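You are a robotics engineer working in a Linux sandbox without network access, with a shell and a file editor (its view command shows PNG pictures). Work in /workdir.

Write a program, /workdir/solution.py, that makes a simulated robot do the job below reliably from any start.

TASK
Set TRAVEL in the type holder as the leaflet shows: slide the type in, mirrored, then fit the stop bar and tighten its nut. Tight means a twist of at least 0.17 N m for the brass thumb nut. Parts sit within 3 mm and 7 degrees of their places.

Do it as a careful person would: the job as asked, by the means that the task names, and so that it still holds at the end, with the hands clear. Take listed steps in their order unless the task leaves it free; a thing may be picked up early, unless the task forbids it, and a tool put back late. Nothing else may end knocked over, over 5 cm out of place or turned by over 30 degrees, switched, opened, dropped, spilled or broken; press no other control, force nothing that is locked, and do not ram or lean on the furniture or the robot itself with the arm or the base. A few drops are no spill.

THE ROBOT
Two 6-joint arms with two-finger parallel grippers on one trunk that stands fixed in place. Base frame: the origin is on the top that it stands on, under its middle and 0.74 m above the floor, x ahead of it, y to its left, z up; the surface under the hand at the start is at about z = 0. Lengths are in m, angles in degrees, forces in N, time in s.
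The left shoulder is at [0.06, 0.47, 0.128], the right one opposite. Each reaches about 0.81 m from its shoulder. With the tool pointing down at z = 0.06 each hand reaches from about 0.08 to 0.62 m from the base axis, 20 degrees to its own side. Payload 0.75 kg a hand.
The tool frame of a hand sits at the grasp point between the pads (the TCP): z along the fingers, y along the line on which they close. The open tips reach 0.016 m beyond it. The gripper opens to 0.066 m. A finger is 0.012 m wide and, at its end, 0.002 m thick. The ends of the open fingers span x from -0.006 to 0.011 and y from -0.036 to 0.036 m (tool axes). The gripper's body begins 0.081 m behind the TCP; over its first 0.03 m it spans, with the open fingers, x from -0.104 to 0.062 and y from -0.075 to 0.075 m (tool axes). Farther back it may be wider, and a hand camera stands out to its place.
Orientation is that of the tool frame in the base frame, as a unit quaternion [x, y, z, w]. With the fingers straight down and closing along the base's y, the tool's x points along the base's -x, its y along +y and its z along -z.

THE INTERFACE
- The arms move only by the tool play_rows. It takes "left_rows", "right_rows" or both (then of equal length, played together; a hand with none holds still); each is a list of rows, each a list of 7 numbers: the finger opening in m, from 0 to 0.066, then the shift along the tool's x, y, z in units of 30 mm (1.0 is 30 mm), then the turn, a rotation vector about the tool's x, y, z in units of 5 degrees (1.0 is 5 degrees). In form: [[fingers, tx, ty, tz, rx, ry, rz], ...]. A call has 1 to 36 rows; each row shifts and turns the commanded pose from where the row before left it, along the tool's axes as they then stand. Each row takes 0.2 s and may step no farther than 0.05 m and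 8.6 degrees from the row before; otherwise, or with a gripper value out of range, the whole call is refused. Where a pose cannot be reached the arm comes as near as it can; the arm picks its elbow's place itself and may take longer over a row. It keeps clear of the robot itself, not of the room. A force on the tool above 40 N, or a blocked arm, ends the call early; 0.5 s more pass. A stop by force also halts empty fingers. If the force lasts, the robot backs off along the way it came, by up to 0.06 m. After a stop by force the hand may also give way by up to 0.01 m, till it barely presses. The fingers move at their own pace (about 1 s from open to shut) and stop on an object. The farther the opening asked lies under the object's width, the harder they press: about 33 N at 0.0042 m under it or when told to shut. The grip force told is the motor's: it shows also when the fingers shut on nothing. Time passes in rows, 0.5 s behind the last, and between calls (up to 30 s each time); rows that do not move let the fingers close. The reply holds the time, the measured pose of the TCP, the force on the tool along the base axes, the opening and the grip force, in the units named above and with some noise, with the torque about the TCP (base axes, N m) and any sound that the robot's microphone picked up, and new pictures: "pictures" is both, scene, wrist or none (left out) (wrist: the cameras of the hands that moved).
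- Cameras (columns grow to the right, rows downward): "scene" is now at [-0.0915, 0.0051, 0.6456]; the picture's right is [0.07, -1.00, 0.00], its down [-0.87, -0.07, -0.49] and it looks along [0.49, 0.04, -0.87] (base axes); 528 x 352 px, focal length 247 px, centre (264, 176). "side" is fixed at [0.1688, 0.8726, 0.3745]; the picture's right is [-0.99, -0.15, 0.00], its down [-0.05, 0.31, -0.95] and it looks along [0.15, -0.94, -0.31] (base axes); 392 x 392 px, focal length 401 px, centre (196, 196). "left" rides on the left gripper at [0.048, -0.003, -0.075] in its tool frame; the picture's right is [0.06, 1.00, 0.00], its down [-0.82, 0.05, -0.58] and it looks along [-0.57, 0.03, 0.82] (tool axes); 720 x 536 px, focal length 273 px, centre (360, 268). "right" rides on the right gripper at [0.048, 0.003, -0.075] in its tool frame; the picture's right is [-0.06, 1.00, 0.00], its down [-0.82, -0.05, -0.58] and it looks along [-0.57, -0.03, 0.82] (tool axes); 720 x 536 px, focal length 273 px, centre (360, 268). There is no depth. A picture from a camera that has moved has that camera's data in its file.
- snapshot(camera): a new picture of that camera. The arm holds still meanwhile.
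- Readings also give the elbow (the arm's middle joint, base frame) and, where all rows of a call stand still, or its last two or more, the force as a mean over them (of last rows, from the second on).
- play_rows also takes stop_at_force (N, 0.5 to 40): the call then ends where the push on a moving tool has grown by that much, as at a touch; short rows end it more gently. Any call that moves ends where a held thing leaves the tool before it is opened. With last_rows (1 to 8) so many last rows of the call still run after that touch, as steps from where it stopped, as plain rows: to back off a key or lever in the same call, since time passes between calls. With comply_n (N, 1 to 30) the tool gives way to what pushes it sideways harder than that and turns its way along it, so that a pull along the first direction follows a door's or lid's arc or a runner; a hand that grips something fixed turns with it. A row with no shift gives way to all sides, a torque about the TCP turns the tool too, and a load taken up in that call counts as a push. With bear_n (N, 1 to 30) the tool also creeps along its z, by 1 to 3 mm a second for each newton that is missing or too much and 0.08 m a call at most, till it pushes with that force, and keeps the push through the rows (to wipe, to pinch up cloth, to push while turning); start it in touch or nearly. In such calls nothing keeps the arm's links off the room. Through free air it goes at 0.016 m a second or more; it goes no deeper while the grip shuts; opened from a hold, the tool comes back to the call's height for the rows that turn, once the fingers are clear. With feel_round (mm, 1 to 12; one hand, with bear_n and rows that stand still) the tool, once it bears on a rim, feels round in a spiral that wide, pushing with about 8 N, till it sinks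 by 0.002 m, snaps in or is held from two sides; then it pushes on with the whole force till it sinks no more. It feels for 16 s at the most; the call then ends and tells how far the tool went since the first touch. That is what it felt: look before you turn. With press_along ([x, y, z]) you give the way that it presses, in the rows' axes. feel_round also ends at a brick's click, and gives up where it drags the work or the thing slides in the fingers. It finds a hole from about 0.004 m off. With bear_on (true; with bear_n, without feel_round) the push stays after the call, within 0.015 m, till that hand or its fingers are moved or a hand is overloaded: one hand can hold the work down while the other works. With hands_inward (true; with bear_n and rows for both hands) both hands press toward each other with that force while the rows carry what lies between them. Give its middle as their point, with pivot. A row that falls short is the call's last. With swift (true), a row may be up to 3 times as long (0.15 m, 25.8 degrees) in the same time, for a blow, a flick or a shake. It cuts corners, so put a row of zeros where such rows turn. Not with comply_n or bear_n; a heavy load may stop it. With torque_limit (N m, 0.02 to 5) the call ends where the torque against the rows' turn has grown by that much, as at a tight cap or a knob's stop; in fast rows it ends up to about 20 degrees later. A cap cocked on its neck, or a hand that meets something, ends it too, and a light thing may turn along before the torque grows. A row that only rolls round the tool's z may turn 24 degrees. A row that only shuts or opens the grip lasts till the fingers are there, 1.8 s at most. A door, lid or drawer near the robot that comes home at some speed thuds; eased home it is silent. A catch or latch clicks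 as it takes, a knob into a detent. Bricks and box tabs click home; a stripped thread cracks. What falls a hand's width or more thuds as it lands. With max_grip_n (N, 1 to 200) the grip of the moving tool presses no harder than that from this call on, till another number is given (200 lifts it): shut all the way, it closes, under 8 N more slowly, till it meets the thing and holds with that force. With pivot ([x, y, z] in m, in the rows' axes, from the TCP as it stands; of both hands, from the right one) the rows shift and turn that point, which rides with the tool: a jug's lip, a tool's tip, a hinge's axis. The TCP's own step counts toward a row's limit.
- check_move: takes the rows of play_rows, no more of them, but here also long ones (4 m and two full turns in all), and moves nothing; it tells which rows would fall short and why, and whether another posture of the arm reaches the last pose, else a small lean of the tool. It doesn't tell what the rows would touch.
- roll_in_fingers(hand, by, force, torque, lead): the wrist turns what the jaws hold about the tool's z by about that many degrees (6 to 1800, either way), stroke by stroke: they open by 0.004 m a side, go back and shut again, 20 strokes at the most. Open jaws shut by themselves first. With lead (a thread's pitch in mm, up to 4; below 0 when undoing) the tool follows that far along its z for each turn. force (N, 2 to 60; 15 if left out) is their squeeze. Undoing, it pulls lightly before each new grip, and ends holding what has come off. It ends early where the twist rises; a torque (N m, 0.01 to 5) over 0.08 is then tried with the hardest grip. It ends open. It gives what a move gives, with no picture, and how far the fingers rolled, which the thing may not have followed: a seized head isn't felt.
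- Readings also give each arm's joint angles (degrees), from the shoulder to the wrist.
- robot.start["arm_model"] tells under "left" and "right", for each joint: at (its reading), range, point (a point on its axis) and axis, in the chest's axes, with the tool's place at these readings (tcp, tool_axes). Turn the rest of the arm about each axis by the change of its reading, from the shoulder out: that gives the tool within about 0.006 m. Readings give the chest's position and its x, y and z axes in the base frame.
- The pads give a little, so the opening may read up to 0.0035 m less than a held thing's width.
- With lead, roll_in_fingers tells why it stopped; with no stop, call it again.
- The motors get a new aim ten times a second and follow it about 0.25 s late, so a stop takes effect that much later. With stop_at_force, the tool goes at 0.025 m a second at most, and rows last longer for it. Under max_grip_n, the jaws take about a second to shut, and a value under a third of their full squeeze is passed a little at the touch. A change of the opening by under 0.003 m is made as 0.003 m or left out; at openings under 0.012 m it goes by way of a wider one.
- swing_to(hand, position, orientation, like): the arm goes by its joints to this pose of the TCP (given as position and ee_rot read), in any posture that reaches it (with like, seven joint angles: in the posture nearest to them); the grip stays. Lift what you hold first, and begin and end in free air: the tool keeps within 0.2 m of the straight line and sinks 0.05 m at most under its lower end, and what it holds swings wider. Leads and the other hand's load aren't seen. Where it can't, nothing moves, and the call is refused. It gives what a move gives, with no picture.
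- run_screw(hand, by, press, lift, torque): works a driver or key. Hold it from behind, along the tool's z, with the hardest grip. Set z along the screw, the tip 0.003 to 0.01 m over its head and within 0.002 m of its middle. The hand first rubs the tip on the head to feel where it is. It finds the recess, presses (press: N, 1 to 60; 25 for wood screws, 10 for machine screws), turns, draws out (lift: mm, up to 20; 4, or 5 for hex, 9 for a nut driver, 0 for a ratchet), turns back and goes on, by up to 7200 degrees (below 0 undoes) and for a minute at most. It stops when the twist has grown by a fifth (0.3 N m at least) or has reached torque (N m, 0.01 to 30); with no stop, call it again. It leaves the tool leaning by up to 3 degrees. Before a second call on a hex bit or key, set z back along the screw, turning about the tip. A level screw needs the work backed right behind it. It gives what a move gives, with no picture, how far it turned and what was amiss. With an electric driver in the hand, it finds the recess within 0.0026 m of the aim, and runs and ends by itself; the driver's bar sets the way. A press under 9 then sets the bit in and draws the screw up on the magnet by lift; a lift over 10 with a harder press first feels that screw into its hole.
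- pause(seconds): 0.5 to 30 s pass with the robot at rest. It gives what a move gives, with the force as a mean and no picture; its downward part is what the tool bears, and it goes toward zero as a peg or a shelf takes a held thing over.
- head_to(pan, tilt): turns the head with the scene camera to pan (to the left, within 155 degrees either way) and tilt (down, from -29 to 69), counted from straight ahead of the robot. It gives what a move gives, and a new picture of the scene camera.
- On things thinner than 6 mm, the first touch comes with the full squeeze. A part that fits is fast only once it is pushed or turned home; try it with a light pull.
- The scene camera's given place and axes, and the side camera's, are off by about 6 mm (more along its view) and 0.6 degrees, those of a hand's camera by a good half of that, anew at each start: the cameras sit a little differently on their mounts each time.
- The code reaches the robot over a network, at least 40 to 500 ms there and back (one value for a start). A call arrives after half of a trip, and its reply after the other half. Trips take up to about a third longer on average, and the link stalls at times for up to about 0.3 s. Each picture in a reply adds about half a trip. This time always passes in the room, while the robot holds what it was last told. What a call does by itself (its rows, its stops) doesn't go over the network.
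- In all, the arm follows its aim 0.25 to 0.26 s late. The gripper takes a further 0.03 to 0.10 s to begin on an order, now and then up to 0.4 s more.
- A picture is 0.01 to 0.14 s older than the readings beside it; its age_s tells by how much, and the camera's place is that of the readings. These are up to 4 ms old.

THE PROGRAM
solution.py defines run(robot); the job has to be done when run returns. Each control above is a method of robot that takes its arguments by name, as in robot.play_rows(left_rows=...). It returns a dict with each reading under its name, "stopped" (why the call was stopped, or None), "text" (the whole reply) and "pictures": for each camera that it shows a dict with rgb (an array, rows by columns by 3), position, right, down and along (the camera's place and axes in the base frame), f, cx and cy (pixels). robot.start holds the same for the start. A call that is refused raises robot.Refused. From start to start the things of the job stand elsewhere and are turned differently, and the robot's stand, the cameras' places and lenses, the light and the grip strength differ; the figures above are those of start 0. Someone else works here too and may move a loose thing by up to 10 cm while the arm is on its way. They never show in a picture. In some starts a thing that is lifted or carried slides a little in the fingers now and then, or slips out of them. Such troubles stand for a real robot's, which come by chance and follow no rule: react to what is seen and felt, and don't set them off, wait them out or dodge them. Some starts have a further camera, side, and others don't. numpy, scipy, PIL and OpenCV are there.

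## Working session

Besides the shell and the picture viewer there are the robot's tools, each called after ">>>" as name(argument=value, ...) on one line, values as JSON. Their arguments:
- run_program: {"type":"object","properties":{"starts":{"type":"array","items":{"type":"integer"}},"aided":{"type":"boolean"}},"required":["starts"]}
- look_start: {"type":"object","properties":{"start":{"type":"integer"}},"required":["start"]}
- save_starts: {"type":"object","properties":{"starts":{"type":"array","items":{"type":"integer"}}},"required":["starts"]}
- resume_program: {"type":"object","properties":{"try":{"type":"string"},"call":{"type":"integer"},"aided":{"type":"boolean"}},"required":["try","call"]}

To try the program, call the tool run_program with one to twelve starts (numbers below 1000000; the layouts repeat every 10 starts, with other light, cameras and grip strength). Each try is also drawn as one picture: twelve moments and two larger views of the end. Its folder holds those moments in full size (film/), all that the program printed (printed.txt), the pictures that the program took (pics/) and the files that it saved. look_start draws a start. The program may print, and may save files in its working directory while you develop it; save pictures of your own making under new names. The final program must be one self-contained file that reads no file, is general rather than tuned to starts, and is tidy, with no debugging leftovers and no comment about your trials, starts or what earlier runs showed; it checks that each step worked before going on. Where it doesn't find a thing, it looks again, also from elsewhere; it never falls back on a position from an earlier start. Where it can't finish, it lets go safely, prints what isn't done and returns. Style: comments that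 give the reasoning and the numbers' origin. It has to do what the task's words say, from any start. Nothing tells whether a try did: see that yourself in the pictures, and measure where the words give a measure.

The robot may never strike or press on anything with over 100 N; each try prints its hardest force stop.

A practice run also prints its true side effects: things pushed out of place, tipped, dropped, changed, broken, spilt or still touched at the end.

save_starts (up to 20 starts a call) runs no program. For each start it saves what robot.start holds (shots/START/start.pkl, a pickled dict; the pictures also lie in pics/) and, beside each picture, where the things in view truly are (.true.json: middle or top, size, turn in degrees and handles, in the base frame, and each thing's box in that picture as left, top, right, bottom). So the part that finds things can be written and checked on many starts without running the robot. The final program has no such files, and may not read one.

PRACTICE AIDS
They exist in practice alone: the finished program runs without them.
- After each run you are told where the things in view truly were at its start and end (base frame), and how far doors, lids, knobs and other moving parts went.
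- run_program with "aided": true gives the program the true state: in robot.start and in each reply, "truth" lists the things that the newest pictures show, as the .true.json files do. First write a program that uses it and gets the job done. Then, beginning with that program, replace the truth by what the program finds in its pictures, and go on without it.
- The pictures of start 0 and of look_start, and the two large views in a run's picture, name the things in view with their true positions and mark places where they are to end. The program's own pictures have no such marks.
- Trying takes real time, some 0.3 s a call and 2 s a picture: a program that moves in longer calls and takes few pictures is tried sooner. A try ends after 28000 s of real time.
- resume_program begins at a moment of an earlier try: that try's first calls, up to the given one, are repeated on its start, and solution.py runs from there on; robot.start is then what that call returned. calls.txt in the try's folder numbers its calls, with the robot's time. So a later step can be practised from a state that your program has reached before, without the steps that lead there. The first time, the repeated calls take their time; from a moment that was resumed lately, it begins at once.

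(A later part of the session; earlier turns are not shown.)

```bash
cd /workdir && wc -l src/*.py && cat build.sh && cat src/10_base.py && cat src/20_arm.py
```

```text
   61 src/10_base.py
  247 src/20_arm.py
  172 src/30_edges.py
  136 src/40_models.py
  187 src/50_parts.py
  103 src/55_fallen.py
  509 src/60_job.py
 1415 total
#!/bin/bash
# usage: build.sh [dev files...]
cd /workdir; cat src/*.py "$@" > solution.py; python -m py_compile solution.py && wc -l solution.py
import cv2
import numpy as np
from scipy.ndimage import map_coordinates
from scipy.optimize import minimize
from scipy.spatial.transform import Rotation


class Trouble(Exception):
    """A step did not work; the text says what was seen."""


# ---------------------------------------------------------------- geometry
# Poses are 4 x 4 matrices. Lengths are in mm and angles in degrees, except
# joint angles and rotation vectors, which are in radians.

inv = np.linalg.inv
norm = np.linalg.norm


def motion(shift=(0, 0, 0), turn=(0, 0, 0)):
    pose = np.eye(4)
    pose[:3, :3] = cv2.Rodrigues(np.array(turn, float))[0]
    pose[:3, 3] = shift
    return pose


def at(x=0.0, y=0.0, z=0.0, yaw=0.0):
    return motion((x, y, z), (0, 0, np.radians(yaw)))


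def down(x=0.0, y=0.0, z=0.0, yaw=0.0, lean=0.0):
    """Fingertips at a point, pointing down and, by lean, forward along the yaw."""
    return at(x, y, z, yaw) @ motion(turn=(0, np.radians(180 - lean), 0))


def moved(pose, points):
    return np.asarray(points, float) @ pose[:3, :3].T + pose[:3, 3]


def turn_of(pose):
    return Rotation.from_matrix(pose[:3, :3]).as_rotvec()


def gap(pose, goal):
    """Shift and turn, along the base axes, that take pose to goal."""
    return np.r_[goal[:3, 3] - pose[:3, 3], turn_of(goal @ inv(pose))]


def yaw_of(pose):
    """Heading, read off the y axis, which a leaning tool keeps level."""
    return np.degrees(np.arctan2(-pose[0, 1], pose[1, 1]))


def tilt_of(pose):
    return np.degrees(np.arccos(np.clip(pose[2, 2], -1, 1)))


def wrapped(angle, period=360):
    return (angle + period / 2) % period - period / 2


# -------------------------------------------------------------------- arms

TIP = np.array([3.0, 0, 16])    # the middle between the fingertips, from the TCP
OPEN = 66.0
JOINTS = [0, 1, 3, 4, 5, 6]     # the third joint of the readings is a dummy
LEAST_TURN = np.radians([0.03, 0.03, 0.04, 0.06, 0.06, 0.15])   # smaller turns are worth under 0.3 mm

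# What the readings do not show, and how large it may be: an offset of each joint,
# sag of four joints per mm of lever, a shift of the arm and the camera's seat.
OFFSET, SAG, SHIFT, SEAT = slice(0, 6), slice(6, 10), slice(10, 13), slice(13, 19)
SAGGING = [1, 2, 3, 4]
ERROR_SIGMA = np.r_[np.radians([1, 0.7, 1, 3, 3, 3]), [1.5e-5] * 4, [3] * 3,
                    [3] * 3, [np.radians(0.3)] * 3]

# The cameras' seats as the task gives them, moved from the TCP to the fingertips.
CAMERA_SEAT = {
    "left": motion((48, -3, -75) - TIP, np.radians([-28.09, -26.46, 83.61])),
    "right": motion((48, 3, -75) - TIP, np.radians([-26.87, -28.54, 90.21])),
}


class Lag:
    """Foretells how far the joints of an arm come to rest from their aims, from its last moves
    (a Gaussian process). A joint's way is 1 or -1 as it last turned, and 0 if it stood still."""

    def __init__(self, chain):
        self.chain = chain
        self.q, self.way, self.extra, self.weights = np.zeros((4, 0, 6))

    def typical(self, q, way):
        """Sag and friction as the readings of both arms showed them. At the shoulder
        both grow with the hand's lever, here in units of 100 mm."""
        lever = -self.chain(q)[1][2, 1] / 100
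        sag, friction = [0, 0.33 * lever - 0.8, -0.1, 0, 0.2, 0], [0.32, 0.15 * lever, 0.5, 0.15, 0.15, 0.3]
        return np.radians(sag - way * friction)

    def kinship(self, q, way, index):
        """Moves are akin by posture, by way and by time. The spreads, in degrees, are those
        that foretold logged moves best."""
        near = np.exp(-((q[:, None, 1:] - self.q[:, 1:]) ** 2).sum(2) / (2 * np.radians(24) ** 2))
        recent = np.exp(-np.abs(index[:, None] - np.arange(len(self.q))) / 3)
        same = way.T[:, :, None] * self.way.T[:, None]
        return 0.4 ** 2 + 0.1 ** 2 * same + near * (0.22 ** 2 + 0.08 ** 2 * same) + recent * 0.13 ** 2 * (1 + same)

    def learn(self, q, way, lag):
        extra = lag - self.typical(q, way)
        self.q, self.way, self.extra = (np.vstack([old[-150:], new]) for old, new in
                                        ((self.q, q), (self.way, way), (self.extra, extra)))
        noise = np.where(self.way.T == 0, 10, 0.1)[:, None] ** 2 * np.eye(len(self.q))
        kinship = self.kinship(self.q, self.way, np.arange(len(self.q)))
        self.weights = np.linalg.solve(kinship + noise, self.extra.T[..., None])[..., 0].T

    def expected(self, q, way):
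        kinship = self.kinship(q[None], way[None], np.array([len(self.q)]))[:, 0].T
        return self.typical(q, way) + (kinship * self.weights).sum(0)


class Arm:
    """One arm, steered by the true pose of the point between its fingertips."""

    def __init__(self, robot, side):
        self.robot, self.side = robot, side
        model = robot.start["arm_model"][side]
        chest = np.array(robot.start["chest position"])
        self.zero = np.radians(model["at"])[JOINTS]
        self.limits = np.radians(model["range"])[JOINTS]
        self.points = 1000 * (np.array(model["point"])[JOINTS] + chest)
        axes = np.array(model["axis"])[JOINTS]
        self.axes = axes / norm(axes, axis=1)[:, None]
        turn = Rotation.from_matrix(np.array(model["tool_axes"]).T).as_rotvec()
        self.zero_pose = motion(1000 * (model["tcp"] + chest), turn)
        self.roll_way = np.r_[np.zeros(5), np.sign(self.axes[5] @ self.zero_pose[:3, 2])]
        self.error = np.zeros(len(ERROR_SIGMA))
        self.frame = np.eye(4)      # takes this arm's base frame to the one that both arms share
        self.read(robot.start)
        self.aim = self.q.copy()
        self.opening = self.width
        self.lag = Lag(self.chain)

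    def chain(self, q):
        """TCP pose and Jacobian of the arm as drawn."""
        link, axes, points = np.eye(4), [], []
        for axis, point, angle in zip(self.axes, self.points, q - self.zero):
            axes.append(link[:3, :3] @ axis)
            points.append(moved(link, point))
            step = motion(turn=axis * angle)
            step[:3, 3] = point - step[:3, :3] @ point
            link = link @ step
        pose = link @ self.zero_pose
        return pose, np.vstack([np.cross(axes, pose[:3, 3] - np.array(points)).T, np.array(axes).T])

    def true_chain(self, q, error=None):
        """Fingertip pose and Jacobian with the hidden errors allowed for."""
        error = self.error if error is None else error
        bent = q + error[OFFSET]
        bent[SAGGING] -= error[SAG] * self.chain(q)[1][2, SAGGING]
        pose, jacobian = self.chain(bent)
        jacobian[:3] += np.cross(jacobian[3:].T, pose[:3, :3] @ TIP).T
        return self.frame @ motion(error[SHIFT]) @ pose @ motion(TIP), jacobian

    def seat(self, error=None):
        seat = (self.error if error is None else error)[SEAT]
        return motion(seat[:3]) @ CAMERA_SEAT[self.side] @ motion(turn=seat[3:])

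    @property
    def pose(self):
        return self.true_chain(self.q)[0]

    def solve(self, chain, goal, q):
        """Joint angles near q that bring chain to goal, or None."""
        weight = np.r_[1, 1, 1, 200, 200, 200]      # the hand is some 200 mm long
        for _ in range(40):
            pose, jacobian = chain(q)
            miss, jacobian = gap(pose, goal) * weight, jacobian * weight[:, None]
            if norm(miss) < 0.02:
                return q
            step = np.linalg.solve(jacobian.T @ jacobian + np.eye(6), jacobian.T @ miss)
            q = q + step * min(1, 0.3 / np.abs(step).max())
        return None

    def joints_for(self, goal, q, margin=1):
        """Joint angles near q for a true pose, by margin degrees inside the limits, or None."""
        q = self.solve(self.true_chain, goal, q)
        if q is None:
            return None
        q = np.r_[q[:5], wrapped(q[5], 2 * np.pi)]
        return q if np.all(np.minimum(q - self.limits[:, 0], self.limits[:, 1] - q) > np.radians(margin)) else None

    def reaches(self, *goals):
        """Whether poses are in easy reach. A stretched elbow is soft and wayward; folded beyond
        152 degrees, it lets the hand meet the arm's own foot."""
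        postures = (self.joints_for(goal, self.q, 5) for goal in goals)
        return all(q is not None and 24 < np.degrees(q[2]) < 150 for q in postures)

    def read(self, reply):
        turn = Rotation.from_quat(reply[self.side + "_ee_rot"]).as_rotvec()
        pose = motion(1000 * np.array(reply[self.side + "_position"]), turn)
        coarse = np.radians(reply[self.side + "_joint angles"])[JOINTS]
        fine = self.solve(self.chain, pose, coarse)     # the pose is told with more digits
        self.q = coarse if fine is None else fine
        self.width = 1000 * reply[self.side + "_width"]
        self.reply = reply

    def play(self, aims, rest=1, picture=False, **options):
        """Run through joint aims; the rows are the steps between their TCP poses."""
        opening = float(np.clip(self.opening, 0, OPEN)) / 1000
        rows, last = [], self.chain(self.aim)[0]
        for aim in aims:
            pose = self.chain(aim)[0]
            step = inv(last) @ pose
            rows.append([opening, *(step[:3, 3] / 30).tolist(), *(np.degrees(turn_of(step)) / 5).tolist()])
            last = pose
        rows += [[opening, 0, 0, 0, 0, 0, 0]] * rest
        for first in range(0, len(rows), 36):
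            pictures = "wrist" if picture and first + 36 >= len(rows) else "none"
            try:
                self.read(self.robot.play_rows(**{self.side + "_rows": rows[first:first + 36]},
                                               pictures=pictures, **options))
            except self.robot.Refused as refusal:
                self.aim = aims[min(first, len(aims)) - 1] if first else self.aim
                raise Trouble("a move of the %s arm was refused: %s" % (self.side, refusal))
            if self.reply["stopped"] or "out of reach" in self.reply["text"]:
                self.aim = self.q.copy()
                return False
        if len(aims):
            self.aim = aims[-1]
        return True

    def plan(self, start, goal, q, pace):
        """Joint angles along a straight line that eases in and out, or None."""
        def heading(pose):
            # The wrist cannot roll through the direction that faces the shoulder.
            away = np.degrees(np.arctan2(*(pose[1::-1, 3] - self.points[0, 1::-1])))
            return away + wrapped(yaw_of(pose) - away)

        yaws = heading(start), heading(goal)
        first, last = (motion(turn=turn_of(at(yaw=-yaw) @ pose)) for yaw, pose in zip(yaws, (start, goal)))
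        tilt = turn_of(inv(first) @ last)
        shift = goal[:3, 3] - start[:3, 3]
        # Easing makes the middle rows 1.57 times the mean; 8.6 degrees a row is the limit.
        count = int(max(norm(shift) / pace, np.hypot(yaws[1] - yaws[0], np.degrees(norm(tilt))) / 4.5)) + 1
        path = []
        for part in (1 - np.cos(np.pi * np.arange(1, count + 1) / count)) / 2:
            pose = at(*(start[:3, 3] + part * shift), yaws[0] + part * (yaws[1] - yaws[0]))
            q = self.joints_for(pose @ first @ motion(turn=part * tilt), q)
            if q is None:
                return None
            path.append(q)
        return path

    def move(self, *goals, pace=20, touching=False, **options):
        """Go through true poses, at a mean of pace mm a row. Each joint's aim leads by its
        lag, so that the hand follows the line even where a joint turns back. Tells whether it
        got through, which only a torque limit may prevent."""
        start, path = self.pose, [self.q]
        for goal in goals:
            leg = self.plan(start, goal, path[-1], pace)
            if leg is None:
                raise Trouble("the %s hand cannot reach %s" % (self.side, np.round(goal[:3, 3])))
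            start, path = goal, path + leg
        aims, held, way = [], self.q.copy(), np.zeros(6)
        for q in path[1:]:
            moves = np.abs(q - held) > LEAST_TURN
            way[moves], held[moves] = np.sign(q - held)[moves], q[moves]
            aims.append(held - self.lag.expected(q, way))
        if not self.play(aims, **options):
            if "torque_limit" in options:
                return False
            raise Trouble("the %s arm was stopped: %s" % (self.side, self.reply["stopped"] or "out of reach"))
        if not touching:
            # A joint that stuck, though it was to turn a little, lags by more than it shows.
            stuck = (np.abs(self.q - path[0]) < np.radians(0.04)) & (np.ptp(path, axis=0) < np.radians(0.5))
            self.lag.learn(self.q, way, self.q - self.aim - way * stuck * np.radians(0.1))
        return True

    def settle(self, goal, within=0.6, tries=8):
        """Correct until the fingertips are that near to goal, or twice that in height."""
        for _ in range(tries):
            miss = gap(self.pose, goal)
            if norm(miss[:3] * (1, 1, 0.5)) < within and np.degrees(norm(miss[3:])) < 0.3 + within / 2:
                break
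            self.move(goal, pace=2, rest=0)
        if _ == tries - 1: note("      settle", _, gap(self.pose, goal)[:3], np.degrees(gap(self.pose, goal)[3:]))  # DEV

    def roll(self, angle, pace=8, **options):
        """Turn the wrist alone, clockwise as seen from behind it; tells whether it got through."""
        steps = np.linspace(0, np.radians(angle), int(np.ceil(abs(angle) / pace)) + 1)[1:]
        return self.play([self.aim + step * self.roll_way for step in steps], **options)

    def twist(self):
        """The torque with which the wrist turns clockwise, its own friction included, in N m."""
        return -self.chain(self.q)[0][:3, 2] @ self.reply[self.side + "_wrist_torque"]

    def relax(self):
        """Stop pressing on whatever the hand touches."""
        self.move(self.pose, touching=True)

    def set_fingers(self, opening, rest=4, **options):
        self.opening = opening
        self.play([], rest=rest, **options)

    def look(self):
        if self.side not in self.reply["pictures"]:
            self.reply["pictures"] = self.robot.snapshot(camera=self.side)["pictures"]
        return Shot(self)
```

```bash
cd /workdir && cat src/60_job.py | head -520
```

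```text
# --------------------------------------------------------------------- job

# The leaflet's order, from the closed end of the channel, and where each part is to sit.
LINE = [LETTERS[name] for name in ("ornament", *"LEVART", "ornament")] + [SPACER]
PARTS = LINE + [BAR, NUT]
HOMES = [at(0, END_Y - 2 * sum(part.half[1] for part in LINE[:k]) - LINE[k].half[1], LANDING)
         for k in range(len(LINE))] + [at(0, POST_Y, RAILS), at(POST_X, POST_Y, RAILS + BAR.top)]

TRAY = 4.0          # height of the trays' felt
CLEAR = 62.0        # fingertips this high carry any part over the stud
STAGE_Y = -100.0    # where parts are set down on the landing
OVER_RAILS = RAILS + 5      # fingertips this high clear the rails and reach 6 mm down a type's body
TIGHT = 0.17        # N m, from the task
TRIES = 6

# Views of the holder for calibration, in its frame: x, y, z, yaw, lean.
VIEWS = {
    "left": [(30, 0, 150, 0, 0), (10, 40, 90, 0, 15), (35, -50, 80, 0, -10), (0, 60, 110, -90, 0),
             (0, -30, 75, -90, 0), (20, 110, 100, -40, 0), (0, 0, 120, 60, 10), (0, -70, 75, 90, 0),
             (0, -80, 60, 0, 0)],
    "right": [(0, -170, 150, 90, 20), (0, -120, 80, 90, 25), (-30, -160, 110, 135, 10),
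              (30, -160, 110, 45, 10), (20, -190, 120, 0, 0), (0, -200, 80, 90, 0)],
}
OVERVIEWS = {"left": [down(320, 160, 230), down(400, 220, 230), down(280, 280, 230, -90), down(260, 60, 230)],
             "right": [down(310, -60, 230, 60, 10), down(300, -100, 230, 90, 25), down(240, 0, 230, 30)]}
PARK = {"left": down(290, 400, 150), "right": down(240, -260, 200)}
# Middles of the patches of the table that are searched for parts, each in one picture.
PATCHES = [(x, y) for y in (450, 350, -100, 0, 100, 250, -200) for x in (230, 370)]
AROUND = [(0, 0), (0, 80), (0, -80), (90, 45), (90, -45), (-90, 45), (-90, -45)]
# Sideways shifts with which a hole is tried on its post; its chamfer catches from 1 mm off.
FEELERS = [(0, 0), (0, 0), (0, 1), (0, -1), (1, 0), (-1, 0)]


class Job:
    def __init__(self, robot):
        self.left, self.right = Arm(robot, "left"), Arm(robot, "right")
        self.busy = self.left               # the arm that is not parked
        self.source = None                  # where its fingers took the part that they carry
        self.holder = None
        self.poses = [None] * len(PARTS)    # where each part was last seen
        self.lost_at = np.array(PATCHES[0])     # where a search for a lost part begins
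        self.done = 0                       # how many of the parts are set
        self.tries = 0                      # how often the present step has failed

    part = property(lambda self: PARTS[self.done])
    home = property(lambda self: HOMES[self.done])

    def local(self, pose):
        """A pose's point in the holder's frame."""
        return moved(inv(self.holder), pose[:3, 3])

    # ---- moving

    def rise(self, arm):
        if arm.pose[2, 3] < CLEAR - 4:
            arm.move(at(z=CLEAR - arm.pose[2, 3]) @ arm.pose, pace=8, rest=0)

    def park(self, arm):
        if norm(gap(arm.pose, PARK[arm.side])[:3]) > 20:
            self.rise(arm)
            arm.move(PARK[arm.side])

    def view(self, arm, goal, opening=None):
        """Up, across and down to goal, once the other arm is out of the way; takes a picture there."""
        self.park(self.right if arm is self.left else self.left)
        self.busy = arm
        if norm(gap(arm.pose, goal)[:2]) > 5 or opening is not None:
            self.rise(arm)
            arm.opening = opening or arm.opening
            if goal[2, 3] < CLEAR - 4:
                arm.move(at(z=CLEAR - goal[2, 3]) @ goal, rest=0)
        arm.move(goal, picture=True)
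        return arm.look()

    def let_go(self):
        """Frees the hand after a trouble. What it still carries goes back to where it stood."""
        arm, source, self.source = self.busy, self.source, None
        if source is not None and arm.width > 8:
            self.view(arm, at(z=5) @ source)
            arm.move(source, pace=2, touching=True)
        arm.relax()
        if arm.opening == 0:
            arm.set_fingers(arm.width + 8)
        self.rise(arm)

    # ---- seeing

    def overview(self, arm):
        """A picture from high up that shows the holder, and its rough pose. Every other try
        at a step begins from another place."""
        for pose in np.roll(OVERVIEWS[arm.side], -(self.tries // 2), axis=0):
            shot = self.view(arm, pose, OPEN)
            holder = spot_holder(shot)
            if holder is not None:
                return shot, holder
        raise Trouble("the holder is not in sight")

    def calibrate(self, arm):
        """Learns the arm's hidden errors from pictures of the holder, which also ties both arms together."""
        arm.error, arm.frame = np.zeros(len(ERROR_SIGMA)), np.eye(4)
        shot, holder = self.overview(arm)
        arm.error[SEAT][:3] = match_fingers(shot)
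        seeming, sights = holder, []
        if arm is self.right:
            # From so far aside, a tilt of the camera belies the holder's distance, which is known by now.
            eye, holder = shot.camera()[:3, 3], self.holder
            rays = (holder[:3, 3] - eye, seeming[:3, 3] - eye)
            seeming = motion(eye, np.cross(*rays) / np.dot(*rays)) @ motion(-eye) @ holder
        for view in [None] + VIEWS[arm.side]:
            if view is not None:
                if not arm.reaches(holder @ down(*view)):
                    continue
                shot, seeming = self.view(arm, holder @ down(*view)), holder
            rough = len(sights) < 4
            pose, share, count = match_holder(shot, seeming, 15 if rough else 6, 5 if rough else 2)
            if share > 0.55 and count > 40:
                sights.append((shot, pose))
                holder, _ = calibrate(arm, sights, holder, closely=False)
        if len(sights) < 0.6 * len(VIEWS[arm.side]):
            raise Trouble("too few pictures show the holder clearly")
        holder, shares = calibrate(arm, sights, holder, closely=True)
        note("cal", arm.side, holder[:2, 3], round(yaw_of(holder), 2), np.array(shares[:len(sights)]), np.array(shares[len(sights):]))  # DEV
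        if min(shares) < 0.45 or np.mean(shares) < 0.8:     # a sound fit gives about 0.93
            raise Trouble("the pictures of the holder do not agree")
        if arm is self.left:
            self.holder = holder
        arm.frame = self.holder @ inv(holder)

    def track_holder(self, arm):
        """Follows small shifts of the holder in the hand's present picture."""
        shot = arm.look()
        to_camera = inv(shot.camera()) @ self.holder
        numbers, [(share, count)] = fit([(shot, FILLED_HOLDER, lambda n: nudged(to_camera, n))], np.zeros(6),
                                        np.r_[2, 2, 0.01, 1e-4, 1e-4, 0.01], (8, 4, 2))
        note("      holder", numbers[:2], round(np.degrees(numbers[5]), 2), round(share, 2), count)  # DEV
        if share < 0.45:
            raise Trouble("the holder is not where it was")
        self.holder = self.holder @ at(*numbers[:2], 0, np.degrees(numbers[5]))

    def find_holder(self):
        """Finds the holder anew, however far it has gone."""
        shot, holder = self.overview(self.left)
        holder = shot.camera() @ match_holder(shot, holder, 15, 5)[0]
        self.holder = at(*holder[:2, 3], 0, yaw_of(holder))
        self.track_holder(self.left)
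        self.view(self.left, self.holder @ down(15, -40, 100))
        self.track_holder(self.left)

    def survey(self, x, y):
        """A picture of a patch of the table from the nearer hand, or None if it is out of reach."""
        arm, yaw = (self.left, -90) if y > 60 else (self.right, 90)
        for lean in (0, 15, 30):
            pose = down(x, y, 20, yaw, lean) @ motion((-10, 0, -110))
            if 100 < x < 520 and arm.reaches(pose):
                return self.view(arm, pose, OPEN)
        return None

    def search(self, patches, wanted):
        """Looks at one patch after another until the wanted parts are found."""
        for patch in patches:
            missing = [k for k in wanted if self.poses[k] is None]
            shot = self.survey(*patch) if missing else None
            for k in missing if shot else []:
                near_holder = np.all(np.abs(self.local(at(*patch))[:2]) < np.add(HOLDER_HALF, 80))
                floors = (TRAY, HOMES[k][2, 3]) if near_holder else (TRAY,)
                others = [self.holder @ home for home in HOMES[:min(self.done, len(LINE))]]
                others += [pose for pose in self.poses[self.done:] if pose is not None]
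                for score, pose in (hit for floor in floors for hit in identify(shot, PARTS[k], patch, (95, 75), floor)):
                    if all(norm(gap(pose, other)[:2]) > 10 for other in others):
                        note("found", PARTS[k].name, pose[:3, 3], round(yaw_of(pose)), round(score, 2))  # DEV
                        self.poses[k] = pose
                        break

    def locate(self):
        """The pose of the part in work. If it is lost, the search begins below the hand."""
        if self.poses[self.done] is None:
            self.search([self.lost_at + step for step in AROUND] + PATCHES, [self.done])
        if self.poses[self.done] is None:
            raise Trouble("the %s is nowhere to be seen" % self.part.name)
        return self.poses[self.done]

    def see(self, arm, pose, hanging=False):
        seen = track(arm.look(), self.part, pose, hanging)
        if seen is None:
            raise Trouble("the %s is not where it should be" % self.part.name)
        return facing(seen, pose, self.part)

    # ---- handling

    def grasps(self, pose):
        """Ways to take the part, best first: arm, fingertips in the part's frame, and the width
        there. The left hand takes a type by its sides, which leaves its foot free for the rails,
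        and the bar by its ends. The right hand faces the other way, and leans to reach the holder."""
        part = self.part
        height = {BAR: 3.5, NUT: 8}.get(part, 12)
        for arm, lean in ((self.left, 0), (self.right, 20), (self.left, -15), (self.left, -30), (self.left, 20)):
            crosswise = (part is BAR) != (arm is self.right)
            ahead = (90 if arm is self.right else -20) - yaw_of(pose)
            yaws = ahead + np.array([0, -45, 45]) if part is NUT else 90 * crosswise + np.array([0, 180])
            for yaw in sorted(yaws, key=lambda yaw: abs(wrapped(yaw - ahead))):
                grip = down(0, 0, height + abs(lean) / 20, yaw, lean)
                if part is NUT and not lean:
                    grip = grip @ motion((TIP[0], 0, 0))    # on the wrist's axis
                yield arm, grip, 2 * part.half[0 if crosswise else 1]

    def pick(self, pose):
        """Takes the part up. Gives the arm and the part's pose in its hand."""
        part = self.part
        for _ in range(3):
            for arm, grip, width in self.grasps(pose):
                lookout = at(z=CLEAR - (pose @ grip)[2, 3]) @ pose @ grip
                if arm.reaches(lookout, pose @ grip):
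                    break
            else:
                raise Trouble("neither hand reaches the " + part.name)
            found = identify(self.view(arm, lookout, min(OPEN, width + 18)), part, pose[:2, 3], 50, pose[2, 3])
            if not found:
                raise Trouble("the %s is not where it was" % part.name)
            pose, before = facing(found[0][1], pose, part), pose
            note("   look", arm.side, part.name, gap(before, pose)[:3], round(yaw_of(pose) - yaw_of(before), 1), round(found[0][0], 2))  # DEV
            if norm(gap(before, pose)[:2]) < 8 and abs(wrapped(yaw_of(pose) - yaw_of(before))) < 8:
                break
        arm.opening = min(OPEN, width + 12)
        arm.move(at(z=part.top + 4 - grip[2, 3]) @ pose @ grip, pace=8, picture=True)
        pose = self.see(arm, pose)
        arm.move(pose @ grip, pace=4)
        arm.settle(pose @ grip, 0.9)
        arm.set_fingers(0, rest=5, max_grip_n=200)
        note("   width", round(arm.width - width, 1), arm.reply[arm.side + "_grip_force"])  # DEV
        if not -3.5 < arm.width - width < 1:
            raise Trouble("the fingers did not close squarely on the " + part.name)
        x, y, z = self.local(pose)
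        if part in LINE and abs(x) < MOUTH_HALF and MOUTH_Y - 16 < y < 0 and z < RAILS - 4:
            # Its foot may be under the rails.
            held = inv(arm.pose) @ pose
            arm.move(self.holder @ at(y=STAGE_Y - y) @ inv(self.holder) @ arm.pose, pace=4, touching=True)
            pose = arm.pose @ held
        self.source = arm.pose
        return arm, inv(arm.pose) @ pose

    def release(self, arm, opening):
        arm.relax()
        self.source = None
        arm.set_fingers(opening)

    def hover(self, arm, held, place):
        """Brings the held part over its place and sees both again. Gives its pose in the hand."""
        goal = self.holder @ place @ inv(held)
        self.view(arm, at(z=CLEAR - goal[2, 3]) @ goal)
        self.track_holder(arm)
        return inv(arm.pose) @ self.see(arm, arm.pose @ held, hanging=True)

    def put(self, arm, held, place, opening):
        """Stands the held part on the landing and opens the fingers that far."""
        held = self.hover(arm, held, place)
        goal = self.holder @ place @ inv(held)
        arm.move(at(z=4) @ goal, pace=8)
        arm.settle(at(z=3) @ goal, 0.8)
        arm.move(at(z=-1) @ goal, pace=2, touching=True)
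        note("   down", gap(arm.pose, goal)[:3])  # DEV
        self.release(arm, opening)

    def fetch(self, place, heading=0):
        """Gets the part into the upright left hand, if need be by way of the landing. Gives its
        pose in the hand and, of the places that look the same, that with the hand nearest to heading."""
        arm, held = self.pick(self.locate())
        for _ in range(2):
            if arm is self.left and tilt_of(held) > 170:
                return held, facing(place, down(yaw=heading) @ held, self.part)
            stage = at(0, STAGE_Y, LANDING, (90 if arm is self.right else 0) - yaw_of(inv(held)))
            self.put(arm, held, stage, arm.width + 16)
            arm, held = self.pick(self.holder @ stage)
        raise Trouble("the left hand does not reach the landing")

    # ---- the type

    def type_at(self, y):
        """How far along the channel the type has really got, if it is near y."""
        self.track_holder(self.left)
        return self.local(self.see(self.left, self.holder @ at(0, y, LANDING)))[1]

    def slide(self, end):
        """Takes the type from the stage into the channel, loose between the fingers so that the
        rails can guide it. Each step puts the course right; the first ones are short, since
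        joints turn back there."""
        arm = self.left
        yaw = 180 * round(yaw_of(inv(self.holder) @ arm.pose) / 180)
        for y in [STAGE_Y + 3, STAGE_Y + 9, *np.arange(STAGE_Y + 25, end - 5, 20), end]:
            goal = self.holder @ down(0, y, OVER_RAILS, yaw)
            arm.move(goal, pace=5, picture=y == end)
            if norm(gap(arm.pose, goal)[:3]) > 2.5: note("      slide", y, gap(arm.pose, goal)[:3])  # DEV
            if norm(gap(arm.pose, goal)[:3]) > 6:
                raise Trouble("the %s jams in the channel" % self.part.name)
        return self.type_at(end - 1)

    def push(self, start):
        """Pushes the type home with the back of one finger, since none fits between two pieces.
        The hand leans by 15 degrees, so that the other finger passes over those already set."""
        arm, home = self.left, self.home[1, 3]

        def pusher(y, z=0):
            tip = 0, y - self.part.half[1], OVER_RAILS + z
            return self.holder @ motion(tip, (np.radians(15), 0, 0)) @ down(y=OPEN / 2)

        arm.move(at(z=max(0, OVER_RAILS + 16 - arm.pose[2, 3])) @ arm.pose, pace=8)
        arm.opening = OPEN
        arm.move(pusher(start - 5, 16), pace=8)
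        arm.move(pusher(start - 5), pace=5)
        for y in np.linspace(start - 5, home - 3, 4 + int((home - start) / 30))[1:]:
            arm.move(pusher(y), pace=3)
        for over in (0.5, 1.5, 3, 4):
            arm.move(pusher(home + over), pace=2, touching=True, picture=True)
            short = home - self.type_at(home)
            note("   push", over, round(short, 2), gap(arm.pose, pusher(home))[:3], arm.reply["left_contact_force"])  # DEV
            if short < 0.6:
                break
        arm.move(pusher(home - 4), pace=4)
        if abs(short) > 1.5:
            raise Trouble("the %s stops %.1f mm short" % (self.part.name, short))

    def set_type(self):
        x, y, z = self.local(self.locate())
        if abs(x) < 4 and THROAT_Y < y < END_Y and z < RAILS - 4:     # in the channel from an earlier try
            self.view(self.left, self.holder @ down(0, y, CLEAR), OPEN)
            y = self.type_at(y)
        else:
            held, place = self.fetch(at(0, STAGE_Y, LANDING))
            self.put(self.left, held, place, 2 * self.part.half[1] + 2.5)
            y = self.slide(max(THROAT_Y + 13, self.home[1, 3] - 14))
        self.push(y)

    # ---- the stop bar and its nut

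    def line_up(self, held, place, shift):
        """Holds the part 2 mm over the stud, in line with place. Gives the fingertips' pose for
        the place, and the part's in the hand."""
        arm, over = self.left, at(z=STUD_TOP + 2 - place[2, 3])
        held = self.hover(arm, held, place)
        arm.move(at(z=2) @ over @ self.holder @ place @ inv(held), pace=4, picture=True)
        held = inv(arm.pose) @ self.see(arm, arm.pose @ held, hanging=True)
        goal = self.holder @ at(*shift) @ place @ inv(held)
        arm.settle(over @ goal, 0.5)
        return goal, held

    def bar_seated(self):
        """Looks whether the bar lies on the rails. The posts hide a quarter of its edges."""
        shot = self.view(self.left, self.holder @ down(0, POST_Y, CLEAR), OPEN)
        self.track_holder(self.left)
        pose, share, likeness = examine(shot, BAR, self.holder @ self.home)
        note("   seated", self.local(pose) - self.home[:3, 3], round(share, 2), likeness)  # DEV
        return min(share, likeness) > 0.6 and norm(self.local(pose) - self.home[:3, 3]) < 2.5

    def lower_bar(self, goal):
        """Past the stud's top, past the pin's, and home; tells whether the bar got there."""
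        arm = self.left
        for height in (STUD_TOP - 5, PIN_TOP - 4, RAILS - 0.5):
            step = at(z=height - RAILS) @ goal
            arm.move(step, pace=1.5, touching=True)
            note("   bar", height, gap(arm.pose, step)[:3], arm.reply["left_contact_force"])  # DEV
            if arm.pose[2, 3] - step[2, 3] > 3.2:   # the arm may lag by 2.5 mm in free air
                return False
        return True

    def set_bar(self):
        if self.poses[self.done] is None and self.bar_seated():     # it was lost, but fell into place
            return
        held, place = self.fetch(self.home, 90)
        for shift in FEELERS:
            goal, held = self.line_up(held, place, shift)
            if self.lower_bar(goal):
                break
        else:
            raise Trouble("the stop bar does not go over the posts")
        self.release(self.left, OPEN)
        if not self.bar_seated():
            raise Trouble("the stop bar is not seated")

    def start_nut(self):
        """Stands the nut on the stud and turns it until the thread holds it against a light pull."""
        arm = self.left
        held, place = self.fetch(at(POST_X, POST_Y, STUD_TOP - 1), 90)
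        for shift in FEELERS:
            goal, held = self.line_up(held, place, shift)
            arm.move(at(z=-2) @ goal, pace=1.5, touching=True)
            note("   nut down", gap(arm.pose, goal)[:3], arm.reply["left_contact_force"])  # DEV
            arm.roll(270)
            low = arm.pose
            note("   nut rolled", low[2, 3] - goal[2, 3], arm.reply["left_contact_force"], arm.reply["stopped"])  # DEV
            arm.move(at(z=5) @ low, pace=2, touching=True)
            note("   nut pull", arm.pose[2, 3] - low[2, 3], arm.pose[2, 3] - goal[2, 3], arm.reply["left_contact_force"])  # DEV
            if arm.pose[2, 3] - low[2, 3] < 2.5:
                return self.release(arm, 38)
            arm.roll(-270)      # undoes whatever may have caught
        raise Trouble("the thumb nut does not take the thread")

    def over_nut(self, height, yaw):
        """Brings the open fingers round the nut, whose underside is near that height. It has to
        be in the middle of the pads, or they walk off it when they slip. Gives the height as seen."""
        arm, nut = self.left, at(POST_X, POST_Y, height)
        grip = nut @ down(0, 0, 7.5, yaw)
        arm.move(self.holder @ grip, pace=6, picture=True)
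        seen = self.local(self.see(arm, self.holder @ nut))
        self.holder = self.holder @ at(*(seen - nut[:3, 3])[:2])    # the holder creeps under the strokes
        arm.settle(self.holder @ grip, 0.7)
        return seen[2]

    def tighten(self):
        """Twists the nut with a hard grip until it is well past tight, or the pads slip. Gives the
        most that three readings in a row showed beyond the wrist's own friction, in N m."""
        arm, idle, twists = self.left, [], [0, 0]
        self.over_nut(self.home[2, 3], 30)
        for _ in range(5):
            arm.roll(3, rest=0)
            idle.append(arm.twist())
        arm.set_fingers(0, rest=6, max_grip_n=200)
        best = 0
        while len(twists) < (32 if best > TIGHT / 2 else 16) and best < 1.6 * TIGHT and arm.roll(3, rest=0):
            twists.append(arm.twist() - np.mean(idle[1:]))
            best = max(best, np.mean(twists[-3:]))
        note("   tighten", np.array(idle), np.array(twists), round(best, 3), arm.width, arm.reply["stopped"])  # DEV
        arm.set_fingers(38)
        return best

    def set_nut(self):
        arm = self.left
        if norm((self.local(self.locate()) - self.home[:3, 3])[:2]) > 5:
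            self.start_nut()
            height = STUD_TOP - 2
        else:
            height = np.clip(self.locate()[2, 3], self.home[2, 3], STUD_TOP - 2)
            self.view(arm, self.holder @ down(POST_X, POST_Y, CLEAR), 38)
        # The nut has some 7 mm to go at 1 mm a turn, in strokes of three quarters of a turn.
        for _ in range(24):
            seen = self.over_nut(height, 90)
            arm.set_fingers(0, rest=6, max_grip_n=20)
            free = arm.move(self.holder @ down(POST_X, POST_Y, height + 6.5, -180), touching=True, torque_limit=0.13)
            note("   stroke", round(height, 1), round(seen, 1), free, round(yaw_of(arm.pose)), round(arm.twist(), 2), arm.width, self.local(arm.pose), arm.reply["stopped"])  # DEV
            turned = (95 - yaw_of(inv(self.holder) @ arm.pose)) % 360
            height = max(self.home[2, 3], height - turned / 360)
            arm.set_fingers(38)
            if seen < self.home[2, 3] + 3 and (not free or height == self.home[2, 3]):
                if self.tighten() > 1.15 * TIGHT:
                    return
        raise Trouble("the thumb nut does not come tight")

    # ---- the whole

    def recover(self):
        """Frees the hand and forgets what may have moved."""
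        self.let_go()
        self.lost_at = self.busy.pose[:2, 3]
        self.poses[self.done] = None
        self.find_holder()

    def attempt(self, step, recover):
        for self.tries in range(TRIES):
            try:
                if self.tries:
                    recover()
                return step()
            except Trouble as trouble:
                if self.tries == TRIES - 1:
                    raise
                print("Trying again, as %s." % trouble)
                note("   TROUBLE", trouble, self.busy.side, self.busy.pose[:3, 3], self.busy.width, self.busy.reply["text"][:300])  # DEV

    def misplaced(self):
        """The names of the parts that a last look does not show at their places."""
        names = []
        for part, home in zip(PARTS, HOMES):
            if part in (PARTS[0], PARTS[5]):    # one picture shows half of the holder
                self.view(self.left, self.holder @ down(0, home[1, 3] - 35, 85))
                self.track_holder(self.left)
            pose, share, _ = examine(self.left.look(), part, self.holder @ home)
            note("   final", part.name, self.local(pose) - home[:3, 3], round(share, 2))  # DEV
            if part is not BAR and (share < 0.6 or norm(self.local(pose) - home[:3, 3]) > 3):
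                names.append(part.name)
        return names

    def run(self):
        for arm in (self.left, self.right):
            self.attempt(lambda: self.calibrate(arm), self.let_go)
        self.attempt(lambda: self.search(PATCHES, range(len(PARTS))), self.let_go)
        self.set_parts()

    def set_parts(self):
        while self.done < len(PARTS):
            note("==", self.part.name)  # DEV
            self.attempt({BAR: self.set_bar, NUT: self.set_nut}.get(self.part, self.set_type), self.recover)
            self.done += 1
        names = self.misplaced()
        if names:
            raise Trouble("the last look does not show these at their places: " + ", ".join(names))


def run(robot):
    job = Job(robot)
    try:
        job.run()
        print("TRAVEL is set, the stop bar is on and its nut is tight.")
    except Trouble as trouble:
        print("Stopped, as %s." % trouble)
        if job.done < len(PARTS):
            print("Not done: %s." % ", ".join(part.name for part in PARTS[job.done:]))
    try:
        job.let_go()
        job.park(job.busy)
    except Trouble as trouble:
        print("The hand is not parked, as %s." % trouble)
```

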